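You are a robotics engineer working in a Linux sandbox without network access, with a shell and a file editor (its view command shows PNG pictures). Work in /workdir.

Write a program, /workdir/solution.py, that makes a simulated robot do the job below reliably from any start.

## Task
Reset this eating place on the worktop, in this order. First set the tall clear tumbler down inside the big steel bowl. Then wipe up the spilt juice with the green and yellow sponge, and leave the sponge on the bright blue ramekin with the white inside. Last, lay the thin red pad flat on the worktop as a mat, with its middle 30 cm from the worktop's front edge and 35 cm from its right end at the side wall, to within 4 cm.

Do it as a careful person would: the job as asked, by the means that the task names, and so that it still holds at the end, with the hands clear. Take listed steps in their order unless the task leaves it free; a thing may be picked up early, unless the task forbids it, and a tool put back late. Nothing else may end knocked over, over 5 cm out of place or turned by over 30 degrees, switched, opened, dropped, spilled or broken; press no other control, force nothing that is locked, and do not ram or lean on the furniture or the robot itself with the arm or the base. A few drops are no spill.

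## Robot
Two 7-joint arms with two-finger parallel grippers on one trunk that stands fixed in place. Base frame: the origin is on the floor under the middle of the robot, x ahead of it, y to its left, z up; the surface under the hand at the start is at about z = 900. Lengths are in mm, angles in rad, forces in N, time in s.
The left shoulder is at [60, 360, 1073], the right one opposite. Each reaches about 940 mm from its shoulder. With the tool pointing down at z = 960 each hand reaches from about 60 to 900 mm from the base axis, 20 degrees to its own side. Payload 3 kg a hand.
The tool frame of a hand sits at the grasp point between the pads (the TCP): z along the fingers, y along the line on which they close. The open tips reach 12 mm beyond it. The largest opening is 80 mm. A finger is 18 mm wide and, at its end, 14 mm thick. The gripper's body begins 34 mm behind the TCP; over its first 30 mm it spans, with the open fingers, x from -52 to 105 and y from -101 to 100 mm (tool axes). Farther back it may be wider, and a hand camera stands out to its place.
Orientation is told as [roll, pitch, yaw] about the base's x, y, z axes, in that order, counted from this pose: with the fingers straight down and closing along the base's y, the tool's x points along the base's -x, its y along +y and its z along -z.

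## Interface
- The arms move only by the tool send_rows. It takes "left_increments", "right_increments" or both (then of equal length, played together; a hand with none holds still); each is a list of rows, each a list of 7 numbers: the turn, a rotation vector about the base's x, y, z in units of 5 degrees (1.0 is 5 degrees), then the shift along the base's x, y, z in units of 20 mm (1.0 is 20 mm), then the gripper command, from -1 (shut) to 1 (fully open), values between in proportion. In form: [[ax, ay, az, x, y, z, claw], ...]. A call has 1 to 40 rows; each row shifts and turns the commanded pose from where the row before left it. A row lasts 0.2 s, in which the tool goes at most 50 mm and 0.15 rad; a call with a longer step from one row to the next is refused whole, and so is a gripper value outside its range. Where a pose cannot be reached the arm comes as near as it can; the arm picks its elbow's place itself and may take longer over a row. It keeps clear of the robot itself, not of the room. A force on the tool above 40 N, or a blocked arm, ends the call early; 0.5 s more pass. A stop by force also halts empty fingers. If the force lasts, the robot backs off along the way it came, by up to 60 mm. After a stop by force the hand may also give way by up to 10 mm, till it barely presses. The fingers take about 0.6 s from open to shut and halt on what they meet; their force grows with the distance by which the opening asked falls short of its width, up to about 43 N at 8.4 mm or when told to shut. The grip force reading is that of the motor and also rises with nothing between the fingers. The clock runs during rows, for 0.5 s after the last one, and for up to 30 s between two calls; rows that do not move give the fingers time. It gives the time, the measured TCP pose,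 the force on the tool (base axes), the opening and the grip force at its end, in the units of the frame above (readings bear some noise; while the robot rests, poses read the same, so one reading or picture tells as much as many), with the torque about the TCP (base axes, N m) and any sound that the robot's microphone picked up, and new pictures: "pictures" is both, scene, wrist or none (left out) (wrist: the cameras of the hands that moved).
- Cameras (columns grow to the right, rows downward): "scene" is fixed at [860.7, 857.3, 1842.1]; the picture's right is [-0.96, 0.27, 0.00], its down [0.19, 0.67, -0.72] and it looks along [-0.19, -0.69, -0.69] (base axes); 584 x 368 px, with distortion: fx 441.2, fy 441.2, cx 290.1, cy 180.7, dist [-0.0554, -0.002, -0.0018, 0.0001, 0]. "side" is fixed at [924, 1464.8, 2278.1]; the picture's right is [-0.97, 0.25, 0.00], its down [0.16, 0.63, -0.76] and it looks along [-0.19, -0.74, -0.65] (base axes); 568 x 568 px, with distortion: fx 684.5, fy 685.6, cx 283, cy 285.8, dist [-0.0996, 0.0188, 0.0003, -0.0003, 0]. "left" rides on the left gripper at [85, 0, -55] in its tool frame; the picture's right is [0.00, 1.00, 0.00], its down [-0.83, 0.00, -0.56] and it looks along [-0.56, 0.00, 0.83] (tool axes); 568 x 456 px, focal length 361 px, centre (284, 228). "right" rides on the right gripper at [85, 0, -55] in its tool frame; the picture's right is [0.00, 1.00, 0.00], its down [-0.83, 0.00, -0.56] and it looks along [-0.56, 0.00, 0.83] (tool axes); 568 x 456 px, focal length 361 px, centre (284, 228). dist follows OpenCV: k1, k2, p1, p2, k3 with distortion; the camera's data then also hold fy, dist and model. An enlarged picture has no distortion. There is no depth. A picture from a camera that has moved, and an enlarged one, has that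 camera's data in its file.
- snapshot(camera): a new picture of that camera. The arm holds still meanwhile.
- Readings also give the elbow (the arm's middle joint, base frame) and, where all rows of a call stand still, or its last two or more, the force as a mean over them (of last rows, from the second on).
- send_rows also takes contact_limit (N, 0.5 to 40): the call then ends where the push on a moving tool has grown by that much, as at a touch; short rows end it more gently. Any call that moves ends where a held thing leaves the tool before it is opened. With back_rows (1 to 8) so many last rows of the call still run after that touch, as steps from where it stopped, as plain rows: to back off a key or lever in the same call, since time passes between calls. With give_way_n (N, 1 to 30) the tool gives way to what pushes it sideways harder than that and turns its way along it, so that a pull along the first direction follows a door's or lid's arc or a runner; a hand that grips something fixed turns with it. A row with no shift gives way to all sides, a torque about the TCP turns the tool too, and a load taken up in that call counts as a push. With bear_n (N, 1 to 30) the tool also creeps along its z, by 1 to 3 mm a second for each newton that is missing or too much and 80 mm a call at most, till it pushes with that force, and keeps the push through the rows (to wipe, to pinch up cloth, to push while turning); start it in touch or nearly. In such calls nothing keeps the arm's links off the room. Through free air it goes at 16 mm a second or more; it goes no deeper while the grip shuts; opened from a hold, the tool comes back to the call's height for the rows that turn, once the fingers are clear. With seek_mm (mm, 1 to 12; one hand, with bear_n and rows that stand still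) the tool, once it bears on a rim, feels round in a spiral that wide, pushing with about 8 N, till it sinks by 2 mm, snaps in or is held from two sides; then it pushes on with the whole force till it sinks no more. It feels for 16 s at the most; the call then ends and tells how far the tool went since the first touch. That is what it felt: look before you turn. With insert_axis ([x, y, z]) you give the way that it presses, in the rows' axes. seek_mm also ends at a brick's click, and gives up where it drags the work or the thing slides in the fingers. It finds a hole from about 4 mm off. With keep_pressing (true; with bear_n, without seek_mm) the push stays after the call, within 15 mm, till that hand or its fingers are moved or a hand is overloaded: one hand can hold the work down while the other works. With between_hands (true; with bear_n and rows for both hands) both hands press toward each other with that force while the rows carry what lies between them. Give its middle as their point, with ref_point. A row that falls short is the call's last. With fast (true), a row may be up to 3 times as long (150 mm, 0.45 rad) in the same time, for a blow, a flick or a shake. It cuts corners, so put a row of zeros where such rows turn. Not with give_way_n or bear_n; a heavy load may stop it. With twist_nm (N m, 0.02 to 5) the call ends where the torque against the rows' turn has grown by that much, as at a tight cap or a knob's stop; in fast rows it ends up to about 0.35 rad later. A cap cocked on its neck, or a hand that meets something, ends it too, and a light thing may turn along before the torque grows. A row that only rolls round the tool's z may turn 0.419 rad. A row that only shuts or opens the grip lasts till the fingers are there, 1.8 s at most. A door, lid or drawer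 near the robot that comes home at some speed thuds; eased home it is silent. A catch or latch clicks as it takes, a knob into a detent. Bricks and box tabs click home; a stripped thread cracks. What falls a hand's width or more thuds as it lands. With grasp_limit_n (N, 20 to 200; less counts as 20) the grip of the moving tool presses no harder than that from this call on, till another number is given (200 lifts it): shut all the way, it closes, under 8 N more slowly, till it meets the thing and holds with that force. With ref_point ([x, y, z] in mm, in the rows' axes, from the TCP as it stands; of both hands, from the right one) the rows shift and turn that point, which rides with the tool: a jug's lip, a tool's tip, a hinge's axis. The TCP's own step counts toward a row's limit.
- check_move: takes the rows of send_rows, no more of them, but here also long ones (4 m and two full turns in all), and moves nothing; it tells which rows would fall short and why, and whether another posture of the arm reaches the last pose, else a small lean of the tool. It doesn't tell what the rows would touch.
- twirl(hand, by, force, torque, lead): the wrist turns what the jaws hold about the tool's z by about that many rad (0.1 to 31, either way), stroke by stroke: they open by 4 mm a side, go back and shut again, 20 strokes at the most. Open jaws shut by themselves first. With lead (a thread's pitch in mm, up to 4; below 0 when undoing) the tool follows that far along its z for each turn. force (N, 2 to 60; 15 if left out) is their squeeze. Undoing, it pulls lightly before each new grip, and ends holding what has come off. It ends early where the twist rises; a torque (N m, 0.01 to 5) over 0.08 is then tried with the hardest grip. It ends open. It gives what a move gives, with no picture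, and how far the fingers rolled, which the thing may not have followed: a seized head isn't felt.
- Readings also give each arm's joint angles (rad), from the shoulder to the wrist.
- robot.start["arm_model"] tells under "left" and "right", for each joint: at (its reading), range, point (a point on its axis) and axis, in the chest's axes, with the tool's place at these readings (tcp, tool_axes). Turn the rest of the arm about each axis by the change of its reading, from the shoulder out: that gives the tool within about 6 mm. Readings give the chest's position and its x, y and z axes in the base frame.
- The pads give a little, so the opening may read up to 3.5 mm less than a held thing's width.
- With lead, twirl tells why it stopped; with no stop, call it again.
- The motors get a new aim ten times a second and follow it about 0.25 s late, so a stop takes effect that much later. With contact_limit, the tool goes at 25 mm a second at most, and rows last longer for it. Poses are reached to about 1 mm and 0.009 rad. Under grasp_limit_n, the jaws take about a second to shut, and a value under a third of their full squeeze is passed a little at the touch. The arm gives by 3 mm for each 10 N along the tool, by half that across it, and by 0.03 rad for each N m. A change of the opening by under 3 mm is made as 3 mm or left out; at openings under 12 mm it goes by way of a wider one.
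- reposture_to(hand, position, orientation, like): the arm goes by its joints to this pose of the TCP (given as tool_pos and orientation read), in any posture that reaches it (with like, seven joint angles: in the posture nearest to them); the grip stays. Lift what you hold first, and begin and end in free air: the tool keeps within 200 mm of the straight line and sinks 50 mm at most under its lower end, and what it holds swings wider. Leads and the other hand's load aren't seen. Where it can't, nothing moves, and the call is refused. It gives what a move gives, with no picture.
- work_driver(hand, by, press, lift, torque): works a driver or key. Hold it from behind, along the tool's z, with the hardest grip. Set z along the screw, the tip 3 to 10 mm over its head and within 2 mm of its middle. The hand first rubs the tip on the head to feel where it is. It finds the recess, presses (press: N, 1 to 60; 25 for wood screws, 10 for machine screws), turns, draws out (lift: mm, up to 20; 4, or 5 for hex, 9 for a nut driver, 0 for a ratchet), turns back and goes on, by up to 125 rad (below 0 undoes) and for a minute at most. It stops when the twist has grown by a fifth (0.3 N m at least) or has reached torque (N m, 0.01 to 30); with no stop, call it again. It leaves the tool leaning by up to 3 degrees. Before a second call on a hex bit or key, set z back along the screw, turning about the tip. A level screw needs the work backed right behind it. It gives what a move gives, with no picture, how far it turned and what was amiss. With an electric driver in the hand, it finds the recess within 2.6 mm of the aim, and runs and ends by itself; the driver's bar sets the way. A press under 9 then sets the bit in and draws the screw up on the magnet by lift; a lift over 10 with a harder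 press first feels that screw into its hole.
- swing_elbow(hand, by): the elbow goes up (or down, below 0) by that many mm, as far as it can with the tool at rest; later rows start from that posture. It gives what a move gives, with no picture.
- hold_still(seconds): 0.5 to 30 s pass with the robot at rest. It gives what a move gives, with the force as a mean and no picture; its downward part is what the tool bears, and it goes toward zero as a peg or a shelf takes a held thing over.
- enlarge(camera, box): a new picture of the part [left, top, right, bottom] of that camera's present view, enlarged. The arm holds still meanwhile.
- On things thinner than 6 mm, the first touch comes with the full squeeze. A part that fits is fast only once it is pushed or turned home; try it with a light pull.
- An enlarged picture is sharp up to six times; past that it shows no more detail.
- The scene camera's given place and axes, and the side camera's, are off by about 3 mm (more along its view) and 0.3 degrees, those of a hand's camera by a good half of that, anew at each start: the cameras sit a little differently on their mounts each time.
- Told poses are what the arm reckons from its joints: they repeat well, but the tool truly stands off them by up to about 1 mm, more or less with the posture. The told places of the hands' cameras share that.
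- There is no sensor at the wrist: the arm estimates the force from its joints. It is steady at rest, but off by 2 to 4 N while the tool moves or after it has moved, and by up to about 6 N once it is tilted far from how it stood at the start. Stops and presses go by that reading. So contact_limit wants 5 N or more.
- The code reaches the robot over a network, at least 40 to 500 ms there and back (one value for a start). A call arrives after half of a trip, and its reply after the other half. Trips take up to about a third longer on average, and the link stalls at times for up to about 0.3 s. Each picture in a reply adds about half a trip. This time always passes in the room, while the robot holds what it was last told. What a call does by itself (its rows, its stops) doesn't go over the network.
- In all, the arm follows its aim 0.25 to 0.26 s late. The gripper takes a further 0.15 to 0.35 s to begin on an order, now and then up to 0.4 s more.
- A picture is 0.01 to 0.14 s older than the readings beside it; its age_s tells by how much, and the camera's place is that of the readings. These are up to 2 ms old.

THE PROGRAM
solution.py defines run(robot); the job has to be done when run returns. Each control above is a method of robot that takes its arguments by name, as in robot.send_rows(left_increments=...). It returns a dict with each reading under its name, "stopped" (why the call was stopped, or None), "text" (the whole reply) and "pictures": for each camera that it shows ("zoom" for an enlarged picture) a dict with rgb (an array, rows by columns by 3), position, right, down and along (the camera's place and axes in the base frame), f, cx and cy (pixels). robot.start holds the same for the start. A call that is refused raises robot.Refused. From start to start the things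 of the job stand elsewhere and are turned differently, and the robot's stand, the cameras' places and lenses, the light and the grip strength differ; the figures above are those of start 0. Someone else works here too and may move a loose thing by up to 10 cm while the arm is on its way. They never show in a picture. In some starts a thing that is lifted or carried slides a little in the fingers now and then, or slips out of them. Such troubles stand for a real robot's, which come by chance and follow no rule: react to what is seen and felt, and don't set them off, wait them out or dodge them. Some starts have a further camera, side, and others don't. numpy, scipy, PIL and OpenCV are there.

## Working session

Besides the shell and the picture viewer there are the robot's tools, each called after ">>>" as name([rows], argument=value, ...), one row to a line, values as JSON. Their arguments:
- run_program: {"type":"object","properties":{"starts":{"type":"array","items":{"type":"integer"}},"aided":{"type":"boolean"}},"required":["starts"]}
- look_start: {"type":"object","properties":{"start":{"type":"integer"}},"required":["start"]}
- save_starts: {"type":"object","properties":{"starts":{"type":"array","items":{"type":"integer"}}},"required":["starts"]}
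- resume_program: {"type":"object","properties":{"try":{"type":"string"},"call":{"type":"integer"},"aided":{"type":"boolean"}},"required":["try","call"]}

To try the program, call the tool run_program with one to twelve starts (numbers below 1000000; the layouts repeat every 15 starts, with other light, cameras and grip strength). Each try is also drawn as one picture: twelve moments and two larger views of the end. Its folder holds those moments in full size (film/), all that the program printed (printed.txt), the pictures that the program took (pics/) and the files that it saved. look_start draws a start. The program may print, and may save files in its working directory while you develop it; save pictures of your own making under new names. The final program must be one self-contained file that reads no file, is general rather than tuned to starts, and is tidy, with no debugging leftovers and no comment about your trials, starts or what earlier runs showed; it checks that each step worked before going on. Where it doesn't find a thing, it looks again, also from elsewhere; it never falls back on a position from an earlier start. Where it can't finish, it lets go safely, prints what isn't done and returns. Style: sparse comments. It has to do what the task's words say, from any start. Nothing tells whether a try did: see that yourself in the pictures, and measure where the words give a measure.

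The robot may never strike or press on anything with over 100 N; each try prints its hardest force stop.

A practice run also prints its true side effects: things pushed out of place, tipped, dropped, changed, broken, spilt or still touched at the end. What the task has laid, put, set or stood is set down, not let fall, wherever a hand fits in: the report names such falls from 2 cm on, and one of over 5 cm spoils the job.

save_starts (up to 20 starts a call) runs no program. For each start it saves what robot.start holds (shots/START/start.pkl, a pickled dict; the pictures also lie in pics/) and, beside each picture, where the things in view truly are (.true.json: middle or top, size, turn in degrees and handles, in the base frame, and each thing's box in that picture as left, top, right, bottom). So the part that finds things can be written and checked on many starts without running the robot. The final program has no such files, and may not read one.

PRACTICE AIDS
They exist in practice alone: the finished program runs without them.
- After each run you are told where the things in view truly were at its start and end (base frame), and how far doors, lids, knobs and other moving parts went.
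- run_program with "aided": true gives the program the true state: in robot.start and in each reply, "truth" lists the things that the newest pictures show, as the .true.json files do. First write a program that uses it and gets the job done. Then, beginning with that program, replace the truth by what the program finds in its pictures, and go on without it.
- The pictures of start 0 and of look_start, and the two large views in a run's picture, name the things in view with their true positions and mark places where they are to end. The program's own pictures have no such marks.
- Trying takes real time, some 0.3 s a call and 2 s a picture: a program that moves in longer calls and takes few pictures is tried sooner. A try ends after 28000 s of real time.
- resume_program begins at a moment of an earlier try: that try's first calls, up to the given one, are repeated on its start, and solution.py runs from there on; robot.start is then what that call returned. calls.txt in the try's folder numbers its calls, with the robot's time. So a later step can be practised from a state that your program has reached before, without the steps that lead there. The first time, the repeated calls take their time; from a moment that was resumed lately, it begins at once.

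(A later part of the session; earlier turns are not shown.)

```bash
cd /workdir; grep -H "elbow min" runs/018_*/log.txt; grep -c repo runs/018_*/log.txt | tr '\n' ' '; grep -h REFUSED runs/018_*/log.txt | head; sed -n '/== wipe/,$p' runs/018_start3/log.txt | sed 's/el \[[^]]*\]//' | cut -c1-200 | head -130
```

```text
runs/018_start12/log.txt:elbow min y -424.0
runs/018_start16/log.txt:elbow min y -424.9
runs/018_start17/log.txt:elbow min y -377.9
runs/018_start20/log.txt:elbow min y -369.1
runs/018_start25/log.txt:elbow min y -407.1
runs/018_start3/log.txt:elbow min y -403.0
runs/018_start30/log.txt:elbow min y -393.9
runs/018_start4/log.txt:elbow min y -384.0
runs/018_start43/log.txt:elbow min y -383.2
runs/018_start53/log.txt:elbow min y -376.0
runs/018_start12/log.txt:5 runs/018_start16/log.txt:3 runs/018_start17/log.txt:5 runs/018_start20/log.txt:8 runs/018_start25/log.txt:5 runs/018_start3/log.txt:9 runs/018_start30/log.txt:6 runs/018_start4/log.txt:5 runs/018_start43/log.txt:3 runs/018_start53/log.txt:4 == wipe up the juice
 41 t=67.4 r rows 9 {} [501.2, 1.9, 1189.4] [  -0.   -0. -130.] F [-0.6, -0.3, 1.6] w 79.7 gf 0.0  q3 0.028  
 42 picture v10
      look ('sponge',) sponge[2.1 1. ] 0.7s
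 43 check 8 every row is in reach
      choose 120 (np.float64(16.0), array([463.1, -48. , 927.4,  27.8,  11.3, 202.1]), 80.0, (0, np.float64(27.392304845413264), 30, 20), 'gap', np.float64(25.7)) 0.1s
 44 check 8 every row is in reach
      choose 120 (np.float64(16.0), array([463.1, -48. , 927.4,  27.8,  11.3, 202.1]), 80.0, (0, np.float64(27.392304845413264), 30, 20), 'gap', np.float64(25.7)) 0.1s
 45 t=71.3 r rows 9 {} [471.9, -36.0, 1154.5] [   3.   23. -151.] F [0.0, 0.1, -2.5] w 79.7 gf 0.1  q3 0.07  
 46 t=73.2 r rows 6 {} [461.9, -48.2, 1007.6] [  -0.   30. -158.] F [1.1, 0.4, 0.1] w 79.7 gf 0.1  q3 0.202  
 47 picture v11
      look ('sponge',) sponge[ 3.2 -1.3] 0.7s
 48 t=75.3 r rows 3 {} [465.2, -50.6, 949.4] [   0.   30. -157.] F [-0.2, -1.7, 1.3] w 79.7 gf 0.0  q3 0.271  
 49 t=77.1 r rows 6 {'contact_limit': 5} [464.0, -50.2, 927.5] [   0.   30. -158.] F [-0.5, 1.0, 0.2] w 79.7 gf 0.1  q3 0.244  
 50 t=79.5 r rows 1 {} [463.7, -50.2, 928.8] [   0.   30. -158.] F [1.8, -0.2, 1.7] w 40.2 gf 7.1  q3 0.244 stopped in row 1 (right hand): the held thing left the tool; the commanded pose is now the m
 51 still F [1.3, -0.4, 1.5] M [0.21, 0.07, -0.06] w 40.0 gf 6.9
 52 t=82.2 r rows 4 {} [463.9, -50.9, 958.3] [   0.   30. -158.] F [1.2, 1.2, -2.2] w 39.7 gf 6.9  q3 0.272  
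      truth moved sponge [461.0, -49.0, 917.0] -> [462.0, -50.0, 943.0] tilt None
 53 still F [1.1, 1.2, -2.6] M [0.16, -0.07, -0.14] w 39.7 gf 7.2
 54 t=85.8 r rows 9 {} [481.0, -64.2, 1153.6] [  -0.   27. -158.] F [-0.7, 0.1, -2.4] w 39.7 gf 6.2  q3 0.033  
      truth moved sponge [461.0, -50.0, 943.0] -> [479.0, -64.0, 1138.0] tilt None
 55 t=88.4 r rows 9 {} [619.4, -177.6, 1212.5] [   0.    0. -159.] F [-0.2, -0.3, -0.3] w 39.7 gf 6.3  q3 -0.19  
      truth moved sponge [479.0, -64.0, 1138.0] -> [612.0, -180.0, 1199.0] tilt None
 56 picture v12
      look () pad[2.6 2.4] 0.7s
      juice 1500 [ 622.9 -180.9]
 57 check 14 every row is in reach
      choose 24 (np.float64(8.0), array([ 663.4, -222.5,  927.4,   28.2,   10.3,  200. ]), 38, None, 'gap', np.float64(33.5)) 0.1s
 58 t=91.9 r rows 9 {} [659.5, -140.1, 1120.0] [   0.   30. -160.] F [0.5, -0.1, 0.0] w 39.7 gf 5.7  q3 -0.159  
      truth moved sponge [612.0, -180.0, 1199.0] -> [659.0, -139.0, 1105.0] tilt None
 59 t=93.6 r rows 5 {} [659.7, -140.6, 986.2] [   0.   30. -160.] F [1.2, 0.1, 0.2] w 39.7 gf 6.2  q3 -0.11  
      truth moved sponge [659.0, -139.0, 1105.0] -> [659.0, -139.0, 972.0] tilt None
 60 t=94.6 r rows 2 {} [658.5, -140.5, 949.6] [  -0.   30. -160.] F [2.0, -2.3, -2.1] w 39.7 gf 6.5  q3 -0.058  
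      truth moved sponge [659.0, -139.0, 972.0] -> [657.0, -139.0, 935.0] tilt None
 61 t=96.7 r rows 8 {'contact_limit': 5} [659.4, -140.8, 931.0] [   0.   30. -160.] F [0.3, 1.5, 0.9] w 39.7 gf 6.7  q3 -0.052 stopped in row 7 (right hand): the force on the tool changed by as much a
      truth moved sponge [657.0, -139.0, 935.0] -> [658.0, -140.0, 918.0] tilt None
 62 t=99.2 r rows 9 {} [578.0, -148.9, 927.6] [   0.   30. -160.] F [1.3, 2.8, 1.7] w 40.0 gf 7.7  q3 -0.155  
      truth moved sponge [658.0, -140.0, 918.0] -> [577.0, -147.0, 917.0] tilt None
 63 t=101.6 r rows 9 {} [652.9, -167.9, 925.6] [   0.   30. -160.] F [-2.3, 0.7, 2.5] w 40.0 gf 7.1  q3 0.035  
      truth moved sponge [577.0, -147.0, 917.0] -> [650.0, -167.0, 916.0] tilt None
 64 t=104.0 r rows 9 {} [609.8, -196.0, 926.1] [   0.   31. -160.] F [2.2, -0.1, 2.5] w 40.0 gf 7.4  q3 0.178  
      truth moved sponge [650.0, -167.0, 916.0] -> [610.0, -195.0, 916.0] tilt None
 65 t=106.5 r rows 9 {} [620.3, -221.6, 926.1] [  -0.   30. -160.] F [-1.0, 1.8, 3.8] w 40.0 gf 7.3  q3 0.349  
      truth moved sponge [610.0, -195.0, 916.0] -> [618.0, -220.0, 916.0] tilt None
 66 t=107.9 r rows 4 {} [663.8, -222.8, 926.0] [   0.   30. -160.] F [-1.9, -0.6, 2.1] w 40.0 gf 7.5  q3 0.297  
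      truth moved sponge [618.0, -220.0, 916.0] -> [661.0, -221.0, 916.0] tilt None
 67 still F [-2.8, 0.7, 2.2] M [0.03, -0.05, -0.05] w 40.0 gf 6.9
 68 t=110.5 r rows 4 {} [663.8, -222.9, 954.5] [   0.   30. -160.] F [0.5, -1.9, -3.5] w 39.7 gf 5.9  q3 0.358  
      truth moved sponge [662.0, -221.0, 916.0] -> [663.0, -221.0, 940.0] tilt None
 69 t=111.5 repo right [663.9, -223.2, 954.4]  q3 0.272 
 70 still F [1.3, 0.0, -3.3] M [0.25, -0.08, -0.12] w 39.7 gf 6.6
 71 t=115.1 r rows 9 {} [656.7, -215.6, 1156.1] [  -0.   25. -160.] F [0.4, -0.8, -1.4] w 39.7 gf 6.2  q3 0.318  
      truth moved sponge [663.0, -221.0, 939.0] -> [655.0, -215.0, 1141.0] tilt None
 72 t=116.4 repo right [656.9, -215.7, 1155.6]  q3 0.079 
 73 t=118.2 r rows 6 {} [618.8, -177.2, 1214.4] [   0.    0. -160.] F [0.4, -1.8, -0.4] w 39.7 gf 6.5  q3 0.131  
      truth moved sponge [655.0, -215.0, 1141.0] -> [612.0, -179.0, 1201.0] tilt None
 74 picture v13
      look () pad[2.6 2.5] 0.7s
      juice 0 
== leave the sponge on the ramekin
 75 t=121.7 r rows 9 {} [712.8, -51.7, 1212.2] [  -0.    6. -160.] F [0.0, -2.0, -0.4] w 39.7 gf 6.1  q3 0.106  
      truth moved sponge [612.0, -179.0, 1201.0] -> [707.0, -52.0, 1198.0] tilt None
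 76 picture v14
      look ('ramekin',) bowl[-1.7 -1.7] ramekin[ 1.  -0.1] 0.8s
 77 check 7 every row is in reach
      choose 112 (np.float64(0.0), array([734. , -39.1, 973.4,  28.2,  10.3, 200. ]), 72, None, 'gap', np.float64(50.7)) 0.0s
 78 t=125.3 r rows 9 {} [642.5, -71.7, 1073.2] [  -0.   30. -160.] F [0.3, 0.2, -1.0] w 39.7 gf 5.8  q3 0.11  
      truth moved sponge [707.0, -52.0, 1198.0] -> [642.0, -70.0, 1058.0] tilt None
 79 t=126.2 r rows 1 {} [642.4, -72.6, 1049.4] [   0.   30. -160.] F [-1.3, 0.3, -2.2] w 39.7 gf 6.6  q3 0.103  
      truth moved sponge [642.0, -70.0, 1058.0] -> [642.0, -71.0, 1034.0] tilt None
 80 picture v15
      look ('ramekin',) ramekin[ 2.8 -1.5] 0.8s
 81 t=129.1 r rows 6 {} [736.1, -41.2, 1008.1] [   0.   30. -160.] F [1.1, 0.4, -3.2] w 39.7 gf 6.6  q3 0.105  
      truth moved sponge [642.0, -71.0, 1034.0] -> [735.0, -40.0, 993.0] tilt None
 82 t=129.9 r rows 1 {} [736.2, -39.8, 995.8] [   0.   30. -160.] F [0.1, -0.8, 0.5] w 39.7 gf 6.3  q3 0.099  
      truth moved sponge [735.0, -40.0, 993.0] -> [736.0, -38.0, 981.0] tilt None
 83 t=132.6 r rows 10 {'contact_limit': 5} [736.0, -40.7, 969.5] [  -0.   30. -160.] F [0.1, -0.5, 1.9] w 40.0 gf 6.9  q3 0.094 stopped in row 10 (right hand): the force on the tool changed by as much
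      truth moved sponge [736.0, -38.0, 981.0] -> [735.0, -39.0, 960.0] tilt None
 84 picture v16l
      confirm ramekin [-4.8 -2.1] 0.43
      confirm ramekin [ 1.3 -8.4] 0.41
 86 t=134.5 r rows 1 {} [735.8, -40.7, 968.0] [  -0.   30. -160.] F [-0.4, 1.0, -1.2] w 71.8 gf 0.1  q3 0.093  
 87 t=136.2 r rows 5 {} [735.9, -41.0, 1027.7] [  -0.   30. -160.] F [0.2, 0.0, -2.5] w 71.8 gf 0.4  q3 0.14  
      truth moved sponge [736.0, -39.0, 962.0] -> [736.0, -39.0, 1022.0] tilt None
 88 t=138.0 r rows 6 {} [726.8, -51.2, 1197.8] [  -2.   18. -160.] F [0.8, -1.0, -2.8] w 71.8 gf 0.2  q3 0.227  
      truth moved sponge [736.0, -39.0, 1022.0] -> [727.0, -50.0, 1191.0] tilt None
 89 picture v17
      look ('sponge',)  0.7s
 90 t=141.3 r rows 9 {} [711.7, -73.8, 1218.3] [-10.   9. 157.] F [1.6, 0.1, -2.7] w 72.1 gf 0.4  q3 0.145  
      truth moved sponge [727.0, -49.0, 1191.0] -> [711.0, -72.0, 1212.0] tilt None
 91 t=143.7 r rows 9 {} [693.2, -102.1, 1246.3] [ -6.  -1. 104.] F [-0.7, -0.4, -1.2] w 72.1 gf 0.3  q3 0.042  
      truth moved sponge [711.0, -72.0, 1212.0] -> [694.0, -100.0, 1240.0] tilt None
 92 t=146.1 r rows 9 {} [675.7, -127.9, 1268.7] [ 0.  0. 55.] F [0.2, 0.1, -0.9] w 72.1 gf 0.5  q3 -0.052  
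      truth moved sponge [694.0, -100.0, 1240.0] -> [677.0, -127.0, 1263.0] tilt None
 93 picture v18
      look ('sponge',) bowl[-8.3 -5. ] 0.7s
 94 t=149.4 r rows 9 {} [585.3, -204.8, 1310.4] [ 3.  8. 23.] F [0.6, -0.9, 0.5] w 72.1 gf 0.8  q3 -0.12  
      truth moved sponge [677.0, -126.0, 1262.0] -> [586.0, -204.0, 1304.0] tilt None
 95 t=151.2 r rows 6 {} [519.3, -259.7, 1339.6] [ 0. 15.  0.] F [2.4, -2.2, -0.8] w 72.1 gf 0.4  q3 -0.159  
      truth moved sponge [586.0, -204.0, 1304.0] -> [519.0, -260.0, 1333.0] tilt None
 96 picture v19
      look ('sponge',)  0.5s
 97 t=154.4 r rows 9 {} [540.5, -20.2, 1319.5] [-0. 10. -0.] F [0.1, -2.3, 0.4] w 72.1 gf 0.1  q3 -0.075  
      truth moved sponge [519.0, -260.0, 1333.0] -> [541.0, -20.0, 1313.0] tilt None
 98 picture v20
      look ('sponge',) bowl[-2.3  1. ] 0.8s
 99 t=157.8 r rows 9 {} [591.7, -292.1, 1268.5] [-0.  1.  0.] F [0.2, -0.4, -1.5] w 72.1 gf 0.9  q3 -0.25  
      truth moved sponge [541.0, -20.0, 1314.0] -> [593.0, -292.0, 1262.0] tilt None
100 t=158.8 r rows 2 {} [599.8, -329.6, 1259.6] [ 0.  0. -0.] F [0.4, -3.0, -1.4] w 72.1 gf 0.1  q3 -0.281  
      truth moved sponge [593.0, -292.0, 1262.0] -> [601.0, -330.0, 1253.0] tilt None
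101 picture v21
      look ('sponge',) ramekin[-1.3  2.4] pad[-2.4  2.1] 0.6s
102 t=162.1 r rows 9 {} [430.2, -339.6, 1299.5] [-0. 12.  0.] F [0.5, -2.3, -0.6] w 72.1 gf 0.3  q3 -0.246  
      truth moved sponge [601.0, -329.0, 1253.0] -> [431.0, -340.0, 1293.0] tilt None
103 picture v22
      look ('sponge',) ramekin[-3.1 -0.6] 0.6s
104 t=165.4 r rows 9 {} [509.4, -255.5, 1318.5] [ 4.  5. 42.] F [0.5, -1.2, -1.7] w 72.1 gf 0.3  q3 -0.262  
      truth moved sponge [431.0, -340.0, 1293.0] -> [510.0, -255.0, 1312.0] tilt None
105 t=168.6 r rows 9 {} [599.2, -160.5, 1340.4] [ 0.  0. 90.] F [-0.5, -0.2, -0.1] w 72.1 gf 0.0  q3 -0.227  
      truth moved sponge [510.0, -255.0, 1312.0] -> [600.0, -159.0, 1334.0] tilt None
106 picture v23
      look ('sponge',) ramekin[-1.9 -0.1] 0.7s
107 t=171.9 r rows 9 {} [586.5, -74.4, 1321.4] [-0.  0. 48.] F [1.4, -1.2, -0.1] w 72.1 gf 0.2  q3 -0.208  
      truth moved sponge [600.0, -159.0, 1334.0] -> [588.0, -73.0, 1315.0] tilt None
108 t=174.6 r rows 9 {} [591.5, 38.3, 1299.5] [ 0. -0.  0.] F [0.0, -0.2, -1.7] w 72.1 gf 0.9  q3 -0.185  
      truth moved sponge [588.0, -73.0, 1315.0] -> [593.0, 38.0, 1294.0] tilt None
109 t=175.4 r rows 1 {} [591.5, 37.6, 1298.9] [ 0. -0.  0.] F [1.0, -0.7, -0.2] w 72.1 gf 0.5  q3 -0.183  
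!! the arm fell short
110 t=176.5 r rows 2 {} [571.1, 22.5, 1299.6] [ 0. -0.  0.] F [0.2, -2.7, -2.5] w 72.1 gf 0.6  q3 -0.178  
      truth moved sponge [593.0, 38.0, 1293.0] -> [573.0, 22.0, 1294.0] tilt None
```

View /workdir/runs/018_start3/film.png

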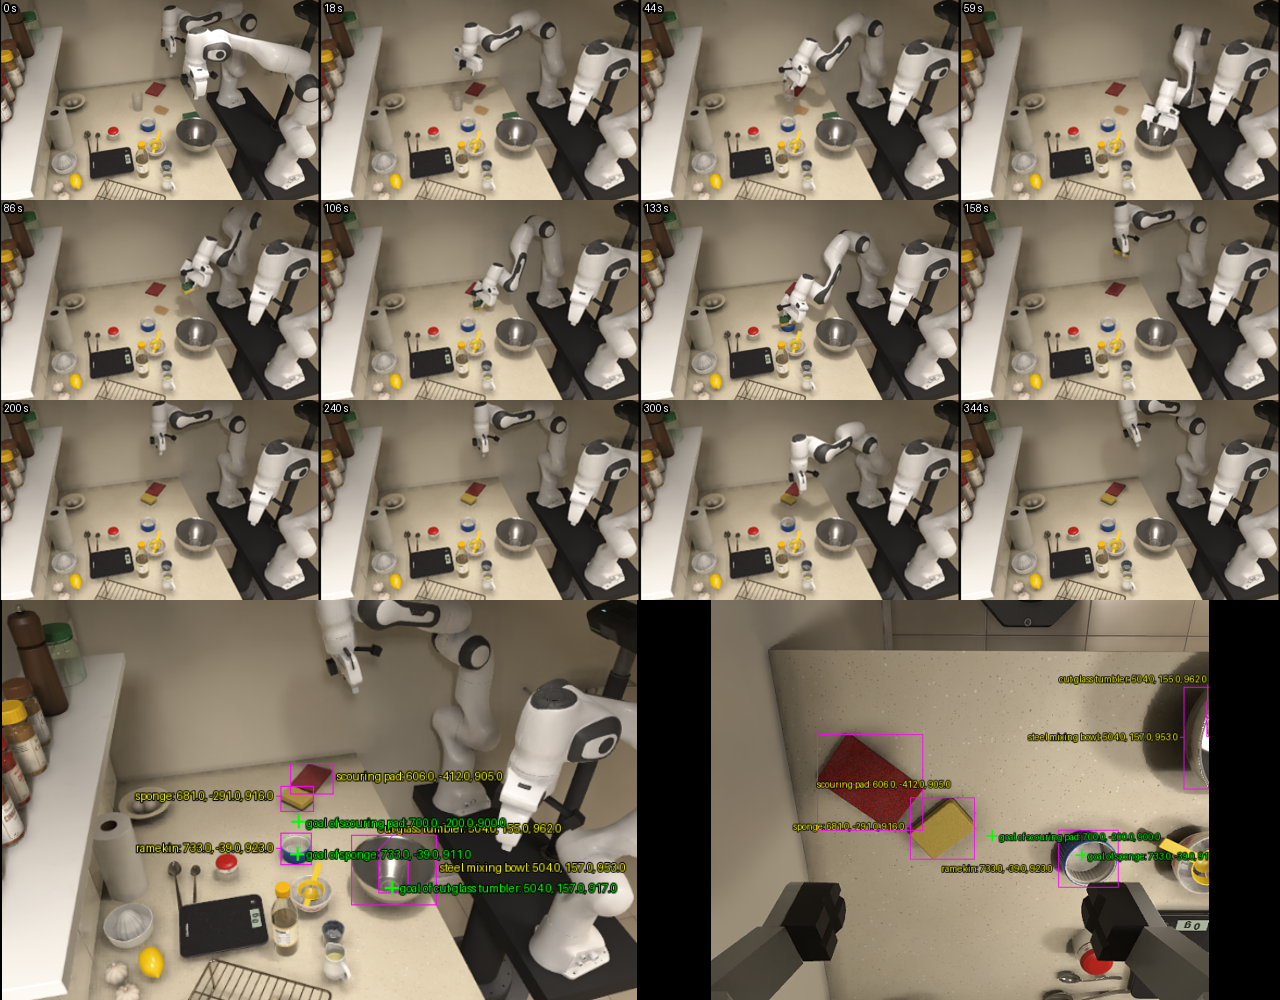

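```bash
cd /workdir; sed -n '/== lay/,$p' runs/018_start16/log.txt | cut -c1-230 | head -32; echo; sed -n '/== lay/,$p' runs/018_start12/log.txt | cut -c1-230 | head -12; echo; grep -B16 -A22 "^!!" runs/018_start43/log.txt | sed 's/el \[[^]]*\]//' | cut -c1-200
```

```text
== lay the pad in its place
 89 t=172.6 r rows 9 {} [500.5, -196.3, 1188.7] [ 0. -0. 10.] F [2.3, -0.1, 1.2] w 72.0 gf 0.1 el [54.1, -375.0, 1399.0] q3 -0.127  
 90 t=175.5 r rows 6 {} [414.8, -318.6, 1187.8] [ 0.  0. 10.] F [1.5, -0.9, -0.4] w 72.0 gf 0.0 el [-54.1, -420.2, 1372.8] q3 -0.185 stopped in row 6 (right hand): the arm was blocked; the commanded pose is now the measured one 
!! stopped in row 6 (right hand): the arm was blocked; the commanded pose is now the measured one
 91 t=176.6 r rows 1 {} [414.7, -318.2, 1187.9] [ 0.  0. 10.] F [1.6, -0.5, -0.2] w 72.0 gf 0.0 el [-54.1, -420.2, 1372.8] q3 -0.187  
== lay the pad in its place
 92 t=178.6 r rows 4 {} [398.8, -342.5, 1188.7] [ 0.  0. 10.] F [-1.0, -0.8, -2.2] w 80.0 gf 0.0 el [-74.0, -424.9, 1363.9] q3 -0.209  
 93 picture v18
      look ('pad',) pad[1.5 2.3] 0.6s
 94 check 9 every row is in reach
      choose 3456 (np.float64(0.2), array([ 704.4, -190. ,  921. ,    0. ,    0. ,   23.9]), 20.0, (np.float64(0.0), np.float64(21.0), 0, 330), 'gap', np.float64(57.0)) 0.0s
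 95 t=183.0 r rows 6 {} [431.5, -342.8, 1077.4] [ 0.  0. 24.] F [-0.1, -1.4, -0.4] w 80.0 gf 0.0 el [-30.1, -423.9, 1380.0] q3 -0.311  
 96 t=184.6 repo right [431.7, -343.1, 1077.2] el [-35.0, -377.9, 1385.0] q3 -0.072 
 97 picture v19
      look ('pad',) pad[1.4 2.4] 0.6s
 98 t=187.9 r rows 5 {} [460.9, -329.6, 971.2] [ 0.  0. 24.] F [0.3, 0.2, -2.0] w 24.0 gf 0.0 el [49.8, -367.1, 1398.9] q3 -0.066  
 99 t=189.2 r rows 2 {} [461.0, -329.5, 943.1] [-0. -0. 24.] F [1.0, -1.2, -1.8] w 20.0 gf 0.0 el [70.9, -364.0, 1398.9] q3 -0.066  
100 t=192.0 r rows 8 {'contact_limit': 5} [461.6, -329.2, 920.6] [-0. -0. 24.] F [-0.4, -1.0, -1.3] w 20.0 gf 0.2 el [90.0, -360.9, 1398.1] q3 -0.066 stopped in row 8 (right hand): the force on the tool changed by as much as was a
101 t=200.1 r rows 36 {'contact_limit': 20} [611.5, -242.3, 919.4] [ 0.  0. 24.] F [-1.1, -2.2, 2.2] w 20.2 gf 0.2 el [215.9, -326.8, 1358.0] q3 0.0  
      truth moved scouring pad [460.0, -332.0, 904.0] -> [600.0, -253.0, 903.0] tilt 0
102 t=205.5 r rows 22 {'contact_limit': 20} [705.2, -188.9, 919.7] [ 0.  0. 24.] F [-1.2, -1.8, 3.9] w 20.2 gf 0.3 el [283.0, -303.0, 1305.0] q3 0.014  
      truth moved scouring pad [600.0, -253.0, 903.0] -> [686.0, -206.0, 903.0] tilt 0
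103 t=207.0 r rows 3 {} [705.2, -188.8, 943.6] [ 0. -0. 24.] F [1.2, -0.7, -2.1] w 20.0 gf 0.1 el [274.1, -305.0, 1313.2] q3 0.017  
104 t=209.6 r rows 8 {} [644.7, -216.8, 1189.3] [ 0.  0. 24.] F [0.2, -2.3, -0.6] w 80.0 gf 0.0 el [179.8, -331.2, 1375.0] q3 0.021  
105 picture v20
      look ('pad',) ramekin[-1.3  6. ] pad[1.3 2.3] sponge[1.6 4.4] 0.7s
106 check 4 every row is in reach
      choose 3456 (np.float64(0.0), array([ 704.4, -190. ,  921. ,    0. ,    0. ,   24. ]), 20.0, (np.float64(0.0), np.float64(21.0), 0, 330), 'gap', np.float64(57.0)) 0.0s
107 t=214.3 r rows 3 {} [656.0, -215.9, 1077.1] [ 0. -0. 23.] F [2.0, -0.7, 0.2] w 80.0 gf 0.1 el [198.1, -328.4, 1366.8] q3 0.023  
108 picture v21
      look ('pad',) ramekin[-1.2  4.1] pad[2.  2.1] 0.8s
109 t=217.7 r rows 5 {} [687.0, -202.3, 970.6] [-0.  0. 24.] F [1.0, -0.2, -1.2] w 32.0 gf 0.0 el [252.9, -314.1, 1333.1] q3 0.026  

== lay the pad in its place
 91 t=141.4 r rows 9 {} [513.2, -267.5, 1187.9] [ 0.  0. 30.] F [-0.3, 0.5, 0.4] w 71.8 gf 0.0 el [48.0, -390.0, 1398.0] q3 -0.258  
 92 t=142.8 r rows 4 {} [454.2, -376.1, 1189.6] [ 0.  0. 30.] F [-0.2, 0.9, -1.8] w 71.8 gf 0.1 el [-23.9, -424.0, 1381.8] q3 -0.339  
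 93 t=144.2 repo right [454.1, -376.2, 1189.1] el [-26.0, -368.9, 1387.8] q3 -0.065 
 94 picture v18
      look ('pad',) pad[-1.4 -3.1] 0.6s
 95 check 9 every row is in reach
      choose 3600 (np.float64(0.1), array([ 700.7, -196. ,  921. ,    0. ,    0. ,   33.3]), 20.0, (np.float64(0.0), np.float64(21.0), 0, 240), 'gap', np.float64(31.5)) 0.0s
 96 t=147.6 r rows 6 {} [483.0, -372.8, 1077.2] [ 0.  0. 33.] F [1.4, 1.1, 0.8] w 71.8 gf 0.1 el [19.0, -368.9, 1397.0] q3 -0.084  
 97 picture v19
      look ('pad',) pad[-0.9 -3.3] 0.7s
 98 t=150.2 r rows 5 {} [510.8, -355.6, 970.8] [-0.  0. 33.] F [1.0, 0.1, -0.4] w 19.6 gf 0.0 el [98.1, -363.1, 1397.0] q3 -0.068  

 91 picture v17
      look ('sponge',) pad[0.  1.2] sponge[-0.5  1.2] 0.7s
 92 check 7 every row is in reach
      choose 150 (np.float64(19.3), array([ 758. , -221.4,  927.3,   44.1,    8.7,  191.2]), 80.0, (24, np.float64(27.349242404917497), 45, 0), 'gap', np.float64(24.4)) 0.0s
 93 check 7 every row is in reach
      choose 150 (np.float64(19.3), array([ 758. , -221.4,  927.3,   44.1,    8.7,  191.2]), 80.0, (24, np.float64(27.349242404917497), 45, 0), 'gap', np.float64(24.4)) 0.0s
 94 t=140.8 r rows 9 {} [757.9, -221.0, 1111.1] [   0.   45. -169.] F [-1.0, -0.7, 1.3] w 80.1 gf 0.1  q3 0.089  
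 95 t=142.2 r rows 3 {} [758.3, -222.2, 1007.4] [   0.   45. -169.] F [-0.2, 0.5, 1.7] w 80.1 gf 0.1  q3 0.003  
 96 picture v18
      look ('sponge',) sponge[-1.8  1. ] 0.7s
 97 t=144.2 r rows 3 {} [756.4, -221.3, 949.2] [   0.   45. -169.] F [-1.2, 0.4, 2.0] w 80.1 gf 0.1  q3 -0.035  
 98 t=146.0 r rows 6 {'contact_limit': 5} [756.7, -221.8, 927.4] [  -0.   45. -169.] F [0.7, -1.7, 3.3] w 80.1 gf 0.1  q3 -0.042  
 99 t=147.6 r rows 1 {} [756.6, -221.9, 928.5] [  -0.   46. -169.] F [0.0, -1.5, 6.1] w 38.9 gf 6.3  q3 -0.044  
100 still F [0.1, -1.5, 6.2] M [0.01, 0.25, 0.39] w 38.9 gf 6.3
101 t=150.0 r rows 4 {} [756.0, -221.8, 957.2] [  -0.   45. -169.] F [-2.8, -0.5, 2.3] w 39.5 gf 4.9  q3 -0.033 stopped in row 4 (right hand): the held thing left the tool; the commanded pose is now t
      truth moved sponge [782.0, -217.0, 917.0] -> [781.0, -217.0, 941.0] tilt None
!! stopped in row 4 (right hand): the held thing left the tool; the commanded pose is now the measured one
102 still F [-1.3, -0.5, 2.9] M [-0.11, 0.26, 0.35] w 39.5 gf 5.3
103 t=153.5 r rows 9 {} [756.4, -221.3, 1125.7] [  -0.   45. -169.] F [-1.4, -0.9, 1.1] w 39.5 gf 4.5  q3 0.178  
      truth moved sponge [781.0, -217.0, 941.0] -> [781.0, -216.0, 1110.0] tilt None
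104 t=154.3 r rows 1 {} [756.3, -223.0, 1145.4] [  -0.   45. -169.] F [-0.8, 0.5, 0.9] w 39.5 gf 5.3  q3 0.195  
      truth moved sponge [781.0, -216.0, 1110.0] -> [781.0, -218.0, 1130.0] tilt None
== leave the sponge on the ramekin
105 t=156.4 r rows 7 {} [855.9, -203.5, 1145.3] [  -4.   24. -170.] F [-0.7, 0.1, 2.0] w 39.5 gf 5.5  q3 0.166  
      truth moved sponge [781.0, -218.0, 1130.0] -> [873.0, -198.0, 1122.0] tilt None
106 picture v19
      look ('ramekin',) ramekin[-0.6  3.6] 0.7s
107 check 9 every row is in reach
      choose 28 (np.float64(27.8), array([904.4, -33.9, 973.3,  42.3,  15.4, 200. ]), 72, None, 'gap', np.float64(10.2)) 0.1s
108 t=160.0 r rows 9 {} [848.5, -144.5, 1057.8] [  -0.   45. -160.] F [-1.8, -0.9, 3.3] w 39.5 gf 5.4  q3 0.215  
      truth moved sponge [873.0, -198.0, 1122.0] -> [872.0, -136.0, 1042.0] tilt None
109 t=161.2 r rows 2 {} [847.9, -145.0, 999.5] [   0.   45. -160.] F [-2.0, -0.5, 2.6] w 39.5 gf 5.0  q3 0.157  
      truth moved sponge [872.0, -136.0, 1042.0] -> [872.0, -137.0, 984.0] tilt None
110 picture v20
      look ('ramekin',) ramekin[0.3 3.2] 0.8s
111 t=164.2 r rows 7 {} [904.8, -33.9, 1008.7] [  -0.   45. -160.] F [-2.1, -0.3, 3.8] w 39.5 gf 5.1  q3 0.061  
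      truth moved sponge [872.0, -137.0, 984.0] -> [929.0, -25.0, 993.0] tilt None
112 t=165.0 r rows 1 {} [905.5, -34.9, 995.6] [  -0.   45. -160.] F [-0.1, 0.5, 2.3] w 39.5 gf 4.6  q3 0.066  
      truth moved sponge [929.0, -25.0, 993.0] -> [929.0, -26.0, 980.0] tilt None
```

```bash
cd /workdir; grep -B22 -A25 "^!!" runs/018_start20/log.txt | sed 's/el \[[^]]*\]//' | cut -c1-200
```

```text
      juice 0 
== leave the sponge on the ramekin
 76 t=117.7 r rows 9 {} [693.4, -85.8, 1212.7] [  -1.    6. -165.] F [-0.7, -1.0, -0.8] w 36.5 gf 6.3  q3 0.117  
      truth moved sponge [614.0, -233.0, 1201.0] -> [689.0, -87.0, 1199.0] tilt None
 77 picture v14
      look ('ramekin',) bowl[-2.3  2. ] ramekin[0.5 3. ] pad[2.5 5.1] 0.6s
 78 check 7 every row is in reach
      choose 126 (np.float64(0.1), array([717.5, -74. , 973.4,  29.5,   5.2, 190. ]), 72, None, 'gap', np.float64(38.3)) 0.0s
 79 t=121.1 r rows 9 {} [621.6, -90.7, 1073.1] [   0.   30. -170.] F [-1.1, -0.5, 1.0] w 36.5 gf 7.1  q3 0.117  
      truth moved sponge [689.0, -87.0, 1199.0] -> [623.0, -91.0, 1059.0] tilt None
 80 t=122.0 r rows 1 {} [621.3, -91.1, 1049.5] [  -0.   30. -170.] F [-1.6, -1.5, 1.3] w 36.5 gf 7.2  q3 0.11  
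      truth moved sponge [623.0, -91.0, 1059.0] -> [622.0, -91.0, 1036.0] tilt None
 81 picture v15
      look ('ramekin',) ramekin[0.4 2.4] 0.7s
 82 t=124.7 r rows 6 {} [718.0, -75.5, 1008.1] [   0.   30. -170.] F [-1.1, -1.5, -0.7] w 36.5 gf 6.9  q3 0.103  
      truth moved sponge [622.0, -91.0, 1035.0] -> [719.0, -75.0, 994.0] tilt None
 83 t=125.7 r rows 1 {} [717.0, -74.4, 994.7] [   0.   30. -170.] F [-1.3, -2.2, 0.4] w 36.5 gf 7.0  q3 0.091  
      truth moved sponge [719.0, -75.0, 994.0] -> [718.0, -74.0, 981.0] tilt None
 84 t=128.2 r rows 9 {'contact_limit': 5} [716.9, -74.4, 969.6] [   0.   30. -170.] F [-1.0, -3.1, 2.4] w 36.7 gf 7.9  q3 0.07 stopped in row 9 (right hand): the force on the tool changed by as much a
      truth moved sponge [718.0, -74.0, 981.0] -> [718.0, -74.0, 961.0] tilt None
 85 picture v16l
      confirm ramekin [ 10.7 -26.5] 0.43
!! the ramekin has been moved
 87 still F [-0.5, -3.0, 2.4] M [0.15, -0.07, 0.26] w 36.7 gf 7.1
 88 t=132.2 r rows 9 {} [716.7, -74.7, 1143.0] [   0.   30. -170.] F [0.2, -0.4, -0.6] w 36.5 gf 7.1  q3 0.197  
      truth moved sponge [718.0, -74.0, 961.0] -> [718.0, -75.0, 1129.0] tilt None
== leave the sponge on the ramekin
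 89 t=134.2 r rows 7 {} [703.0, -110.8, 1212.8] [  -1.    6. -170.] F [-0.5, -0.9, -0.7] w 36.5 gf 7.0  q3 0.232  
      truth moved sponge [718.0, -75.0, 1129.0] -> [698.0, -111.0, 1200.0] tilt None
 90 picture v17
      look ('ramekin',) bowl[-2.  3.] ramekin[0.2 2.8] pad[2.9 4.7] 0.7s
 91 check 7 every row is in reach
      choose 126 (np.float64(0.0), array([717.2, -74.2, 973.4,  29.5,   5.2, 190. ]), 72, None, 'gap', np.float64(38.3)) 0.0s
 92 t=137.7 r rows 9 {} [620.5, -91.2, 1073.0] [  -0.   30. -170.] F [-0.7, -0.8, 1.1] w 36.5 gf 7.1  q3 0.251  
      truth moved sponge [698.0, -111.0, 1199.0] -> [622.0, -91.0, 1059.0] tilt None
 93 t=138.5 r rows 1 {} [621.4, -90.6, 1049.3] [  -0.   30. -170.] F [-0.8, -3.0, 1.3] w 36.5 gf 7.6  q3 0.243  
      truth moved sponge [622.0, -91.0, 1059.0] -> [622.0, -90.0, 1035.0] tilt None
 94 picture v18
      look ('ramekin',) ramekin[0.2 2.3] 0.8s
 95 t=141.3 r rows 6 {} [717.4, -75.1, 1009.0] [   0.   30. -170.] F [-1.2, -1.8, -0.2] w 36.5 gf 6.9  q3 0.208  
      truth moved sponge [623.0, -90.0, 1035.0] -> [719.0, -75.0, 995.0] tilt None
 96 t=142.2 r rows 1 {} [717.8, -74.5, 995.0] [  -0.   30. -170.] F [-0.2, -1.0, 0.2] w 36.5 gf 7.3  q3 0.192  
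      truth moved sponge [719.0, -75.0, 995.0] -> [719.0, -74.0, 981.0] tilt None
 97 t=144.6 r rows 9 {'contact_limit': 5} [717.2, -74.9, 970.2] [  -0.   30. -171.] F [-1.0, -2.0, 3.5] w 36.7 gf 6.9  q3 0.162 stopped in row 9 (right hand): the force on the tool changed by as much 
      truth moved sponge [719.0, -74.0, 981.0] -> [718.0, -75.0, 961.0] tilt None
 98 picture v19l
      confirm ramekin [ 12.5 -28.3] 0.42
      confirm ramekin [12.5 -7.9] 0.45
```

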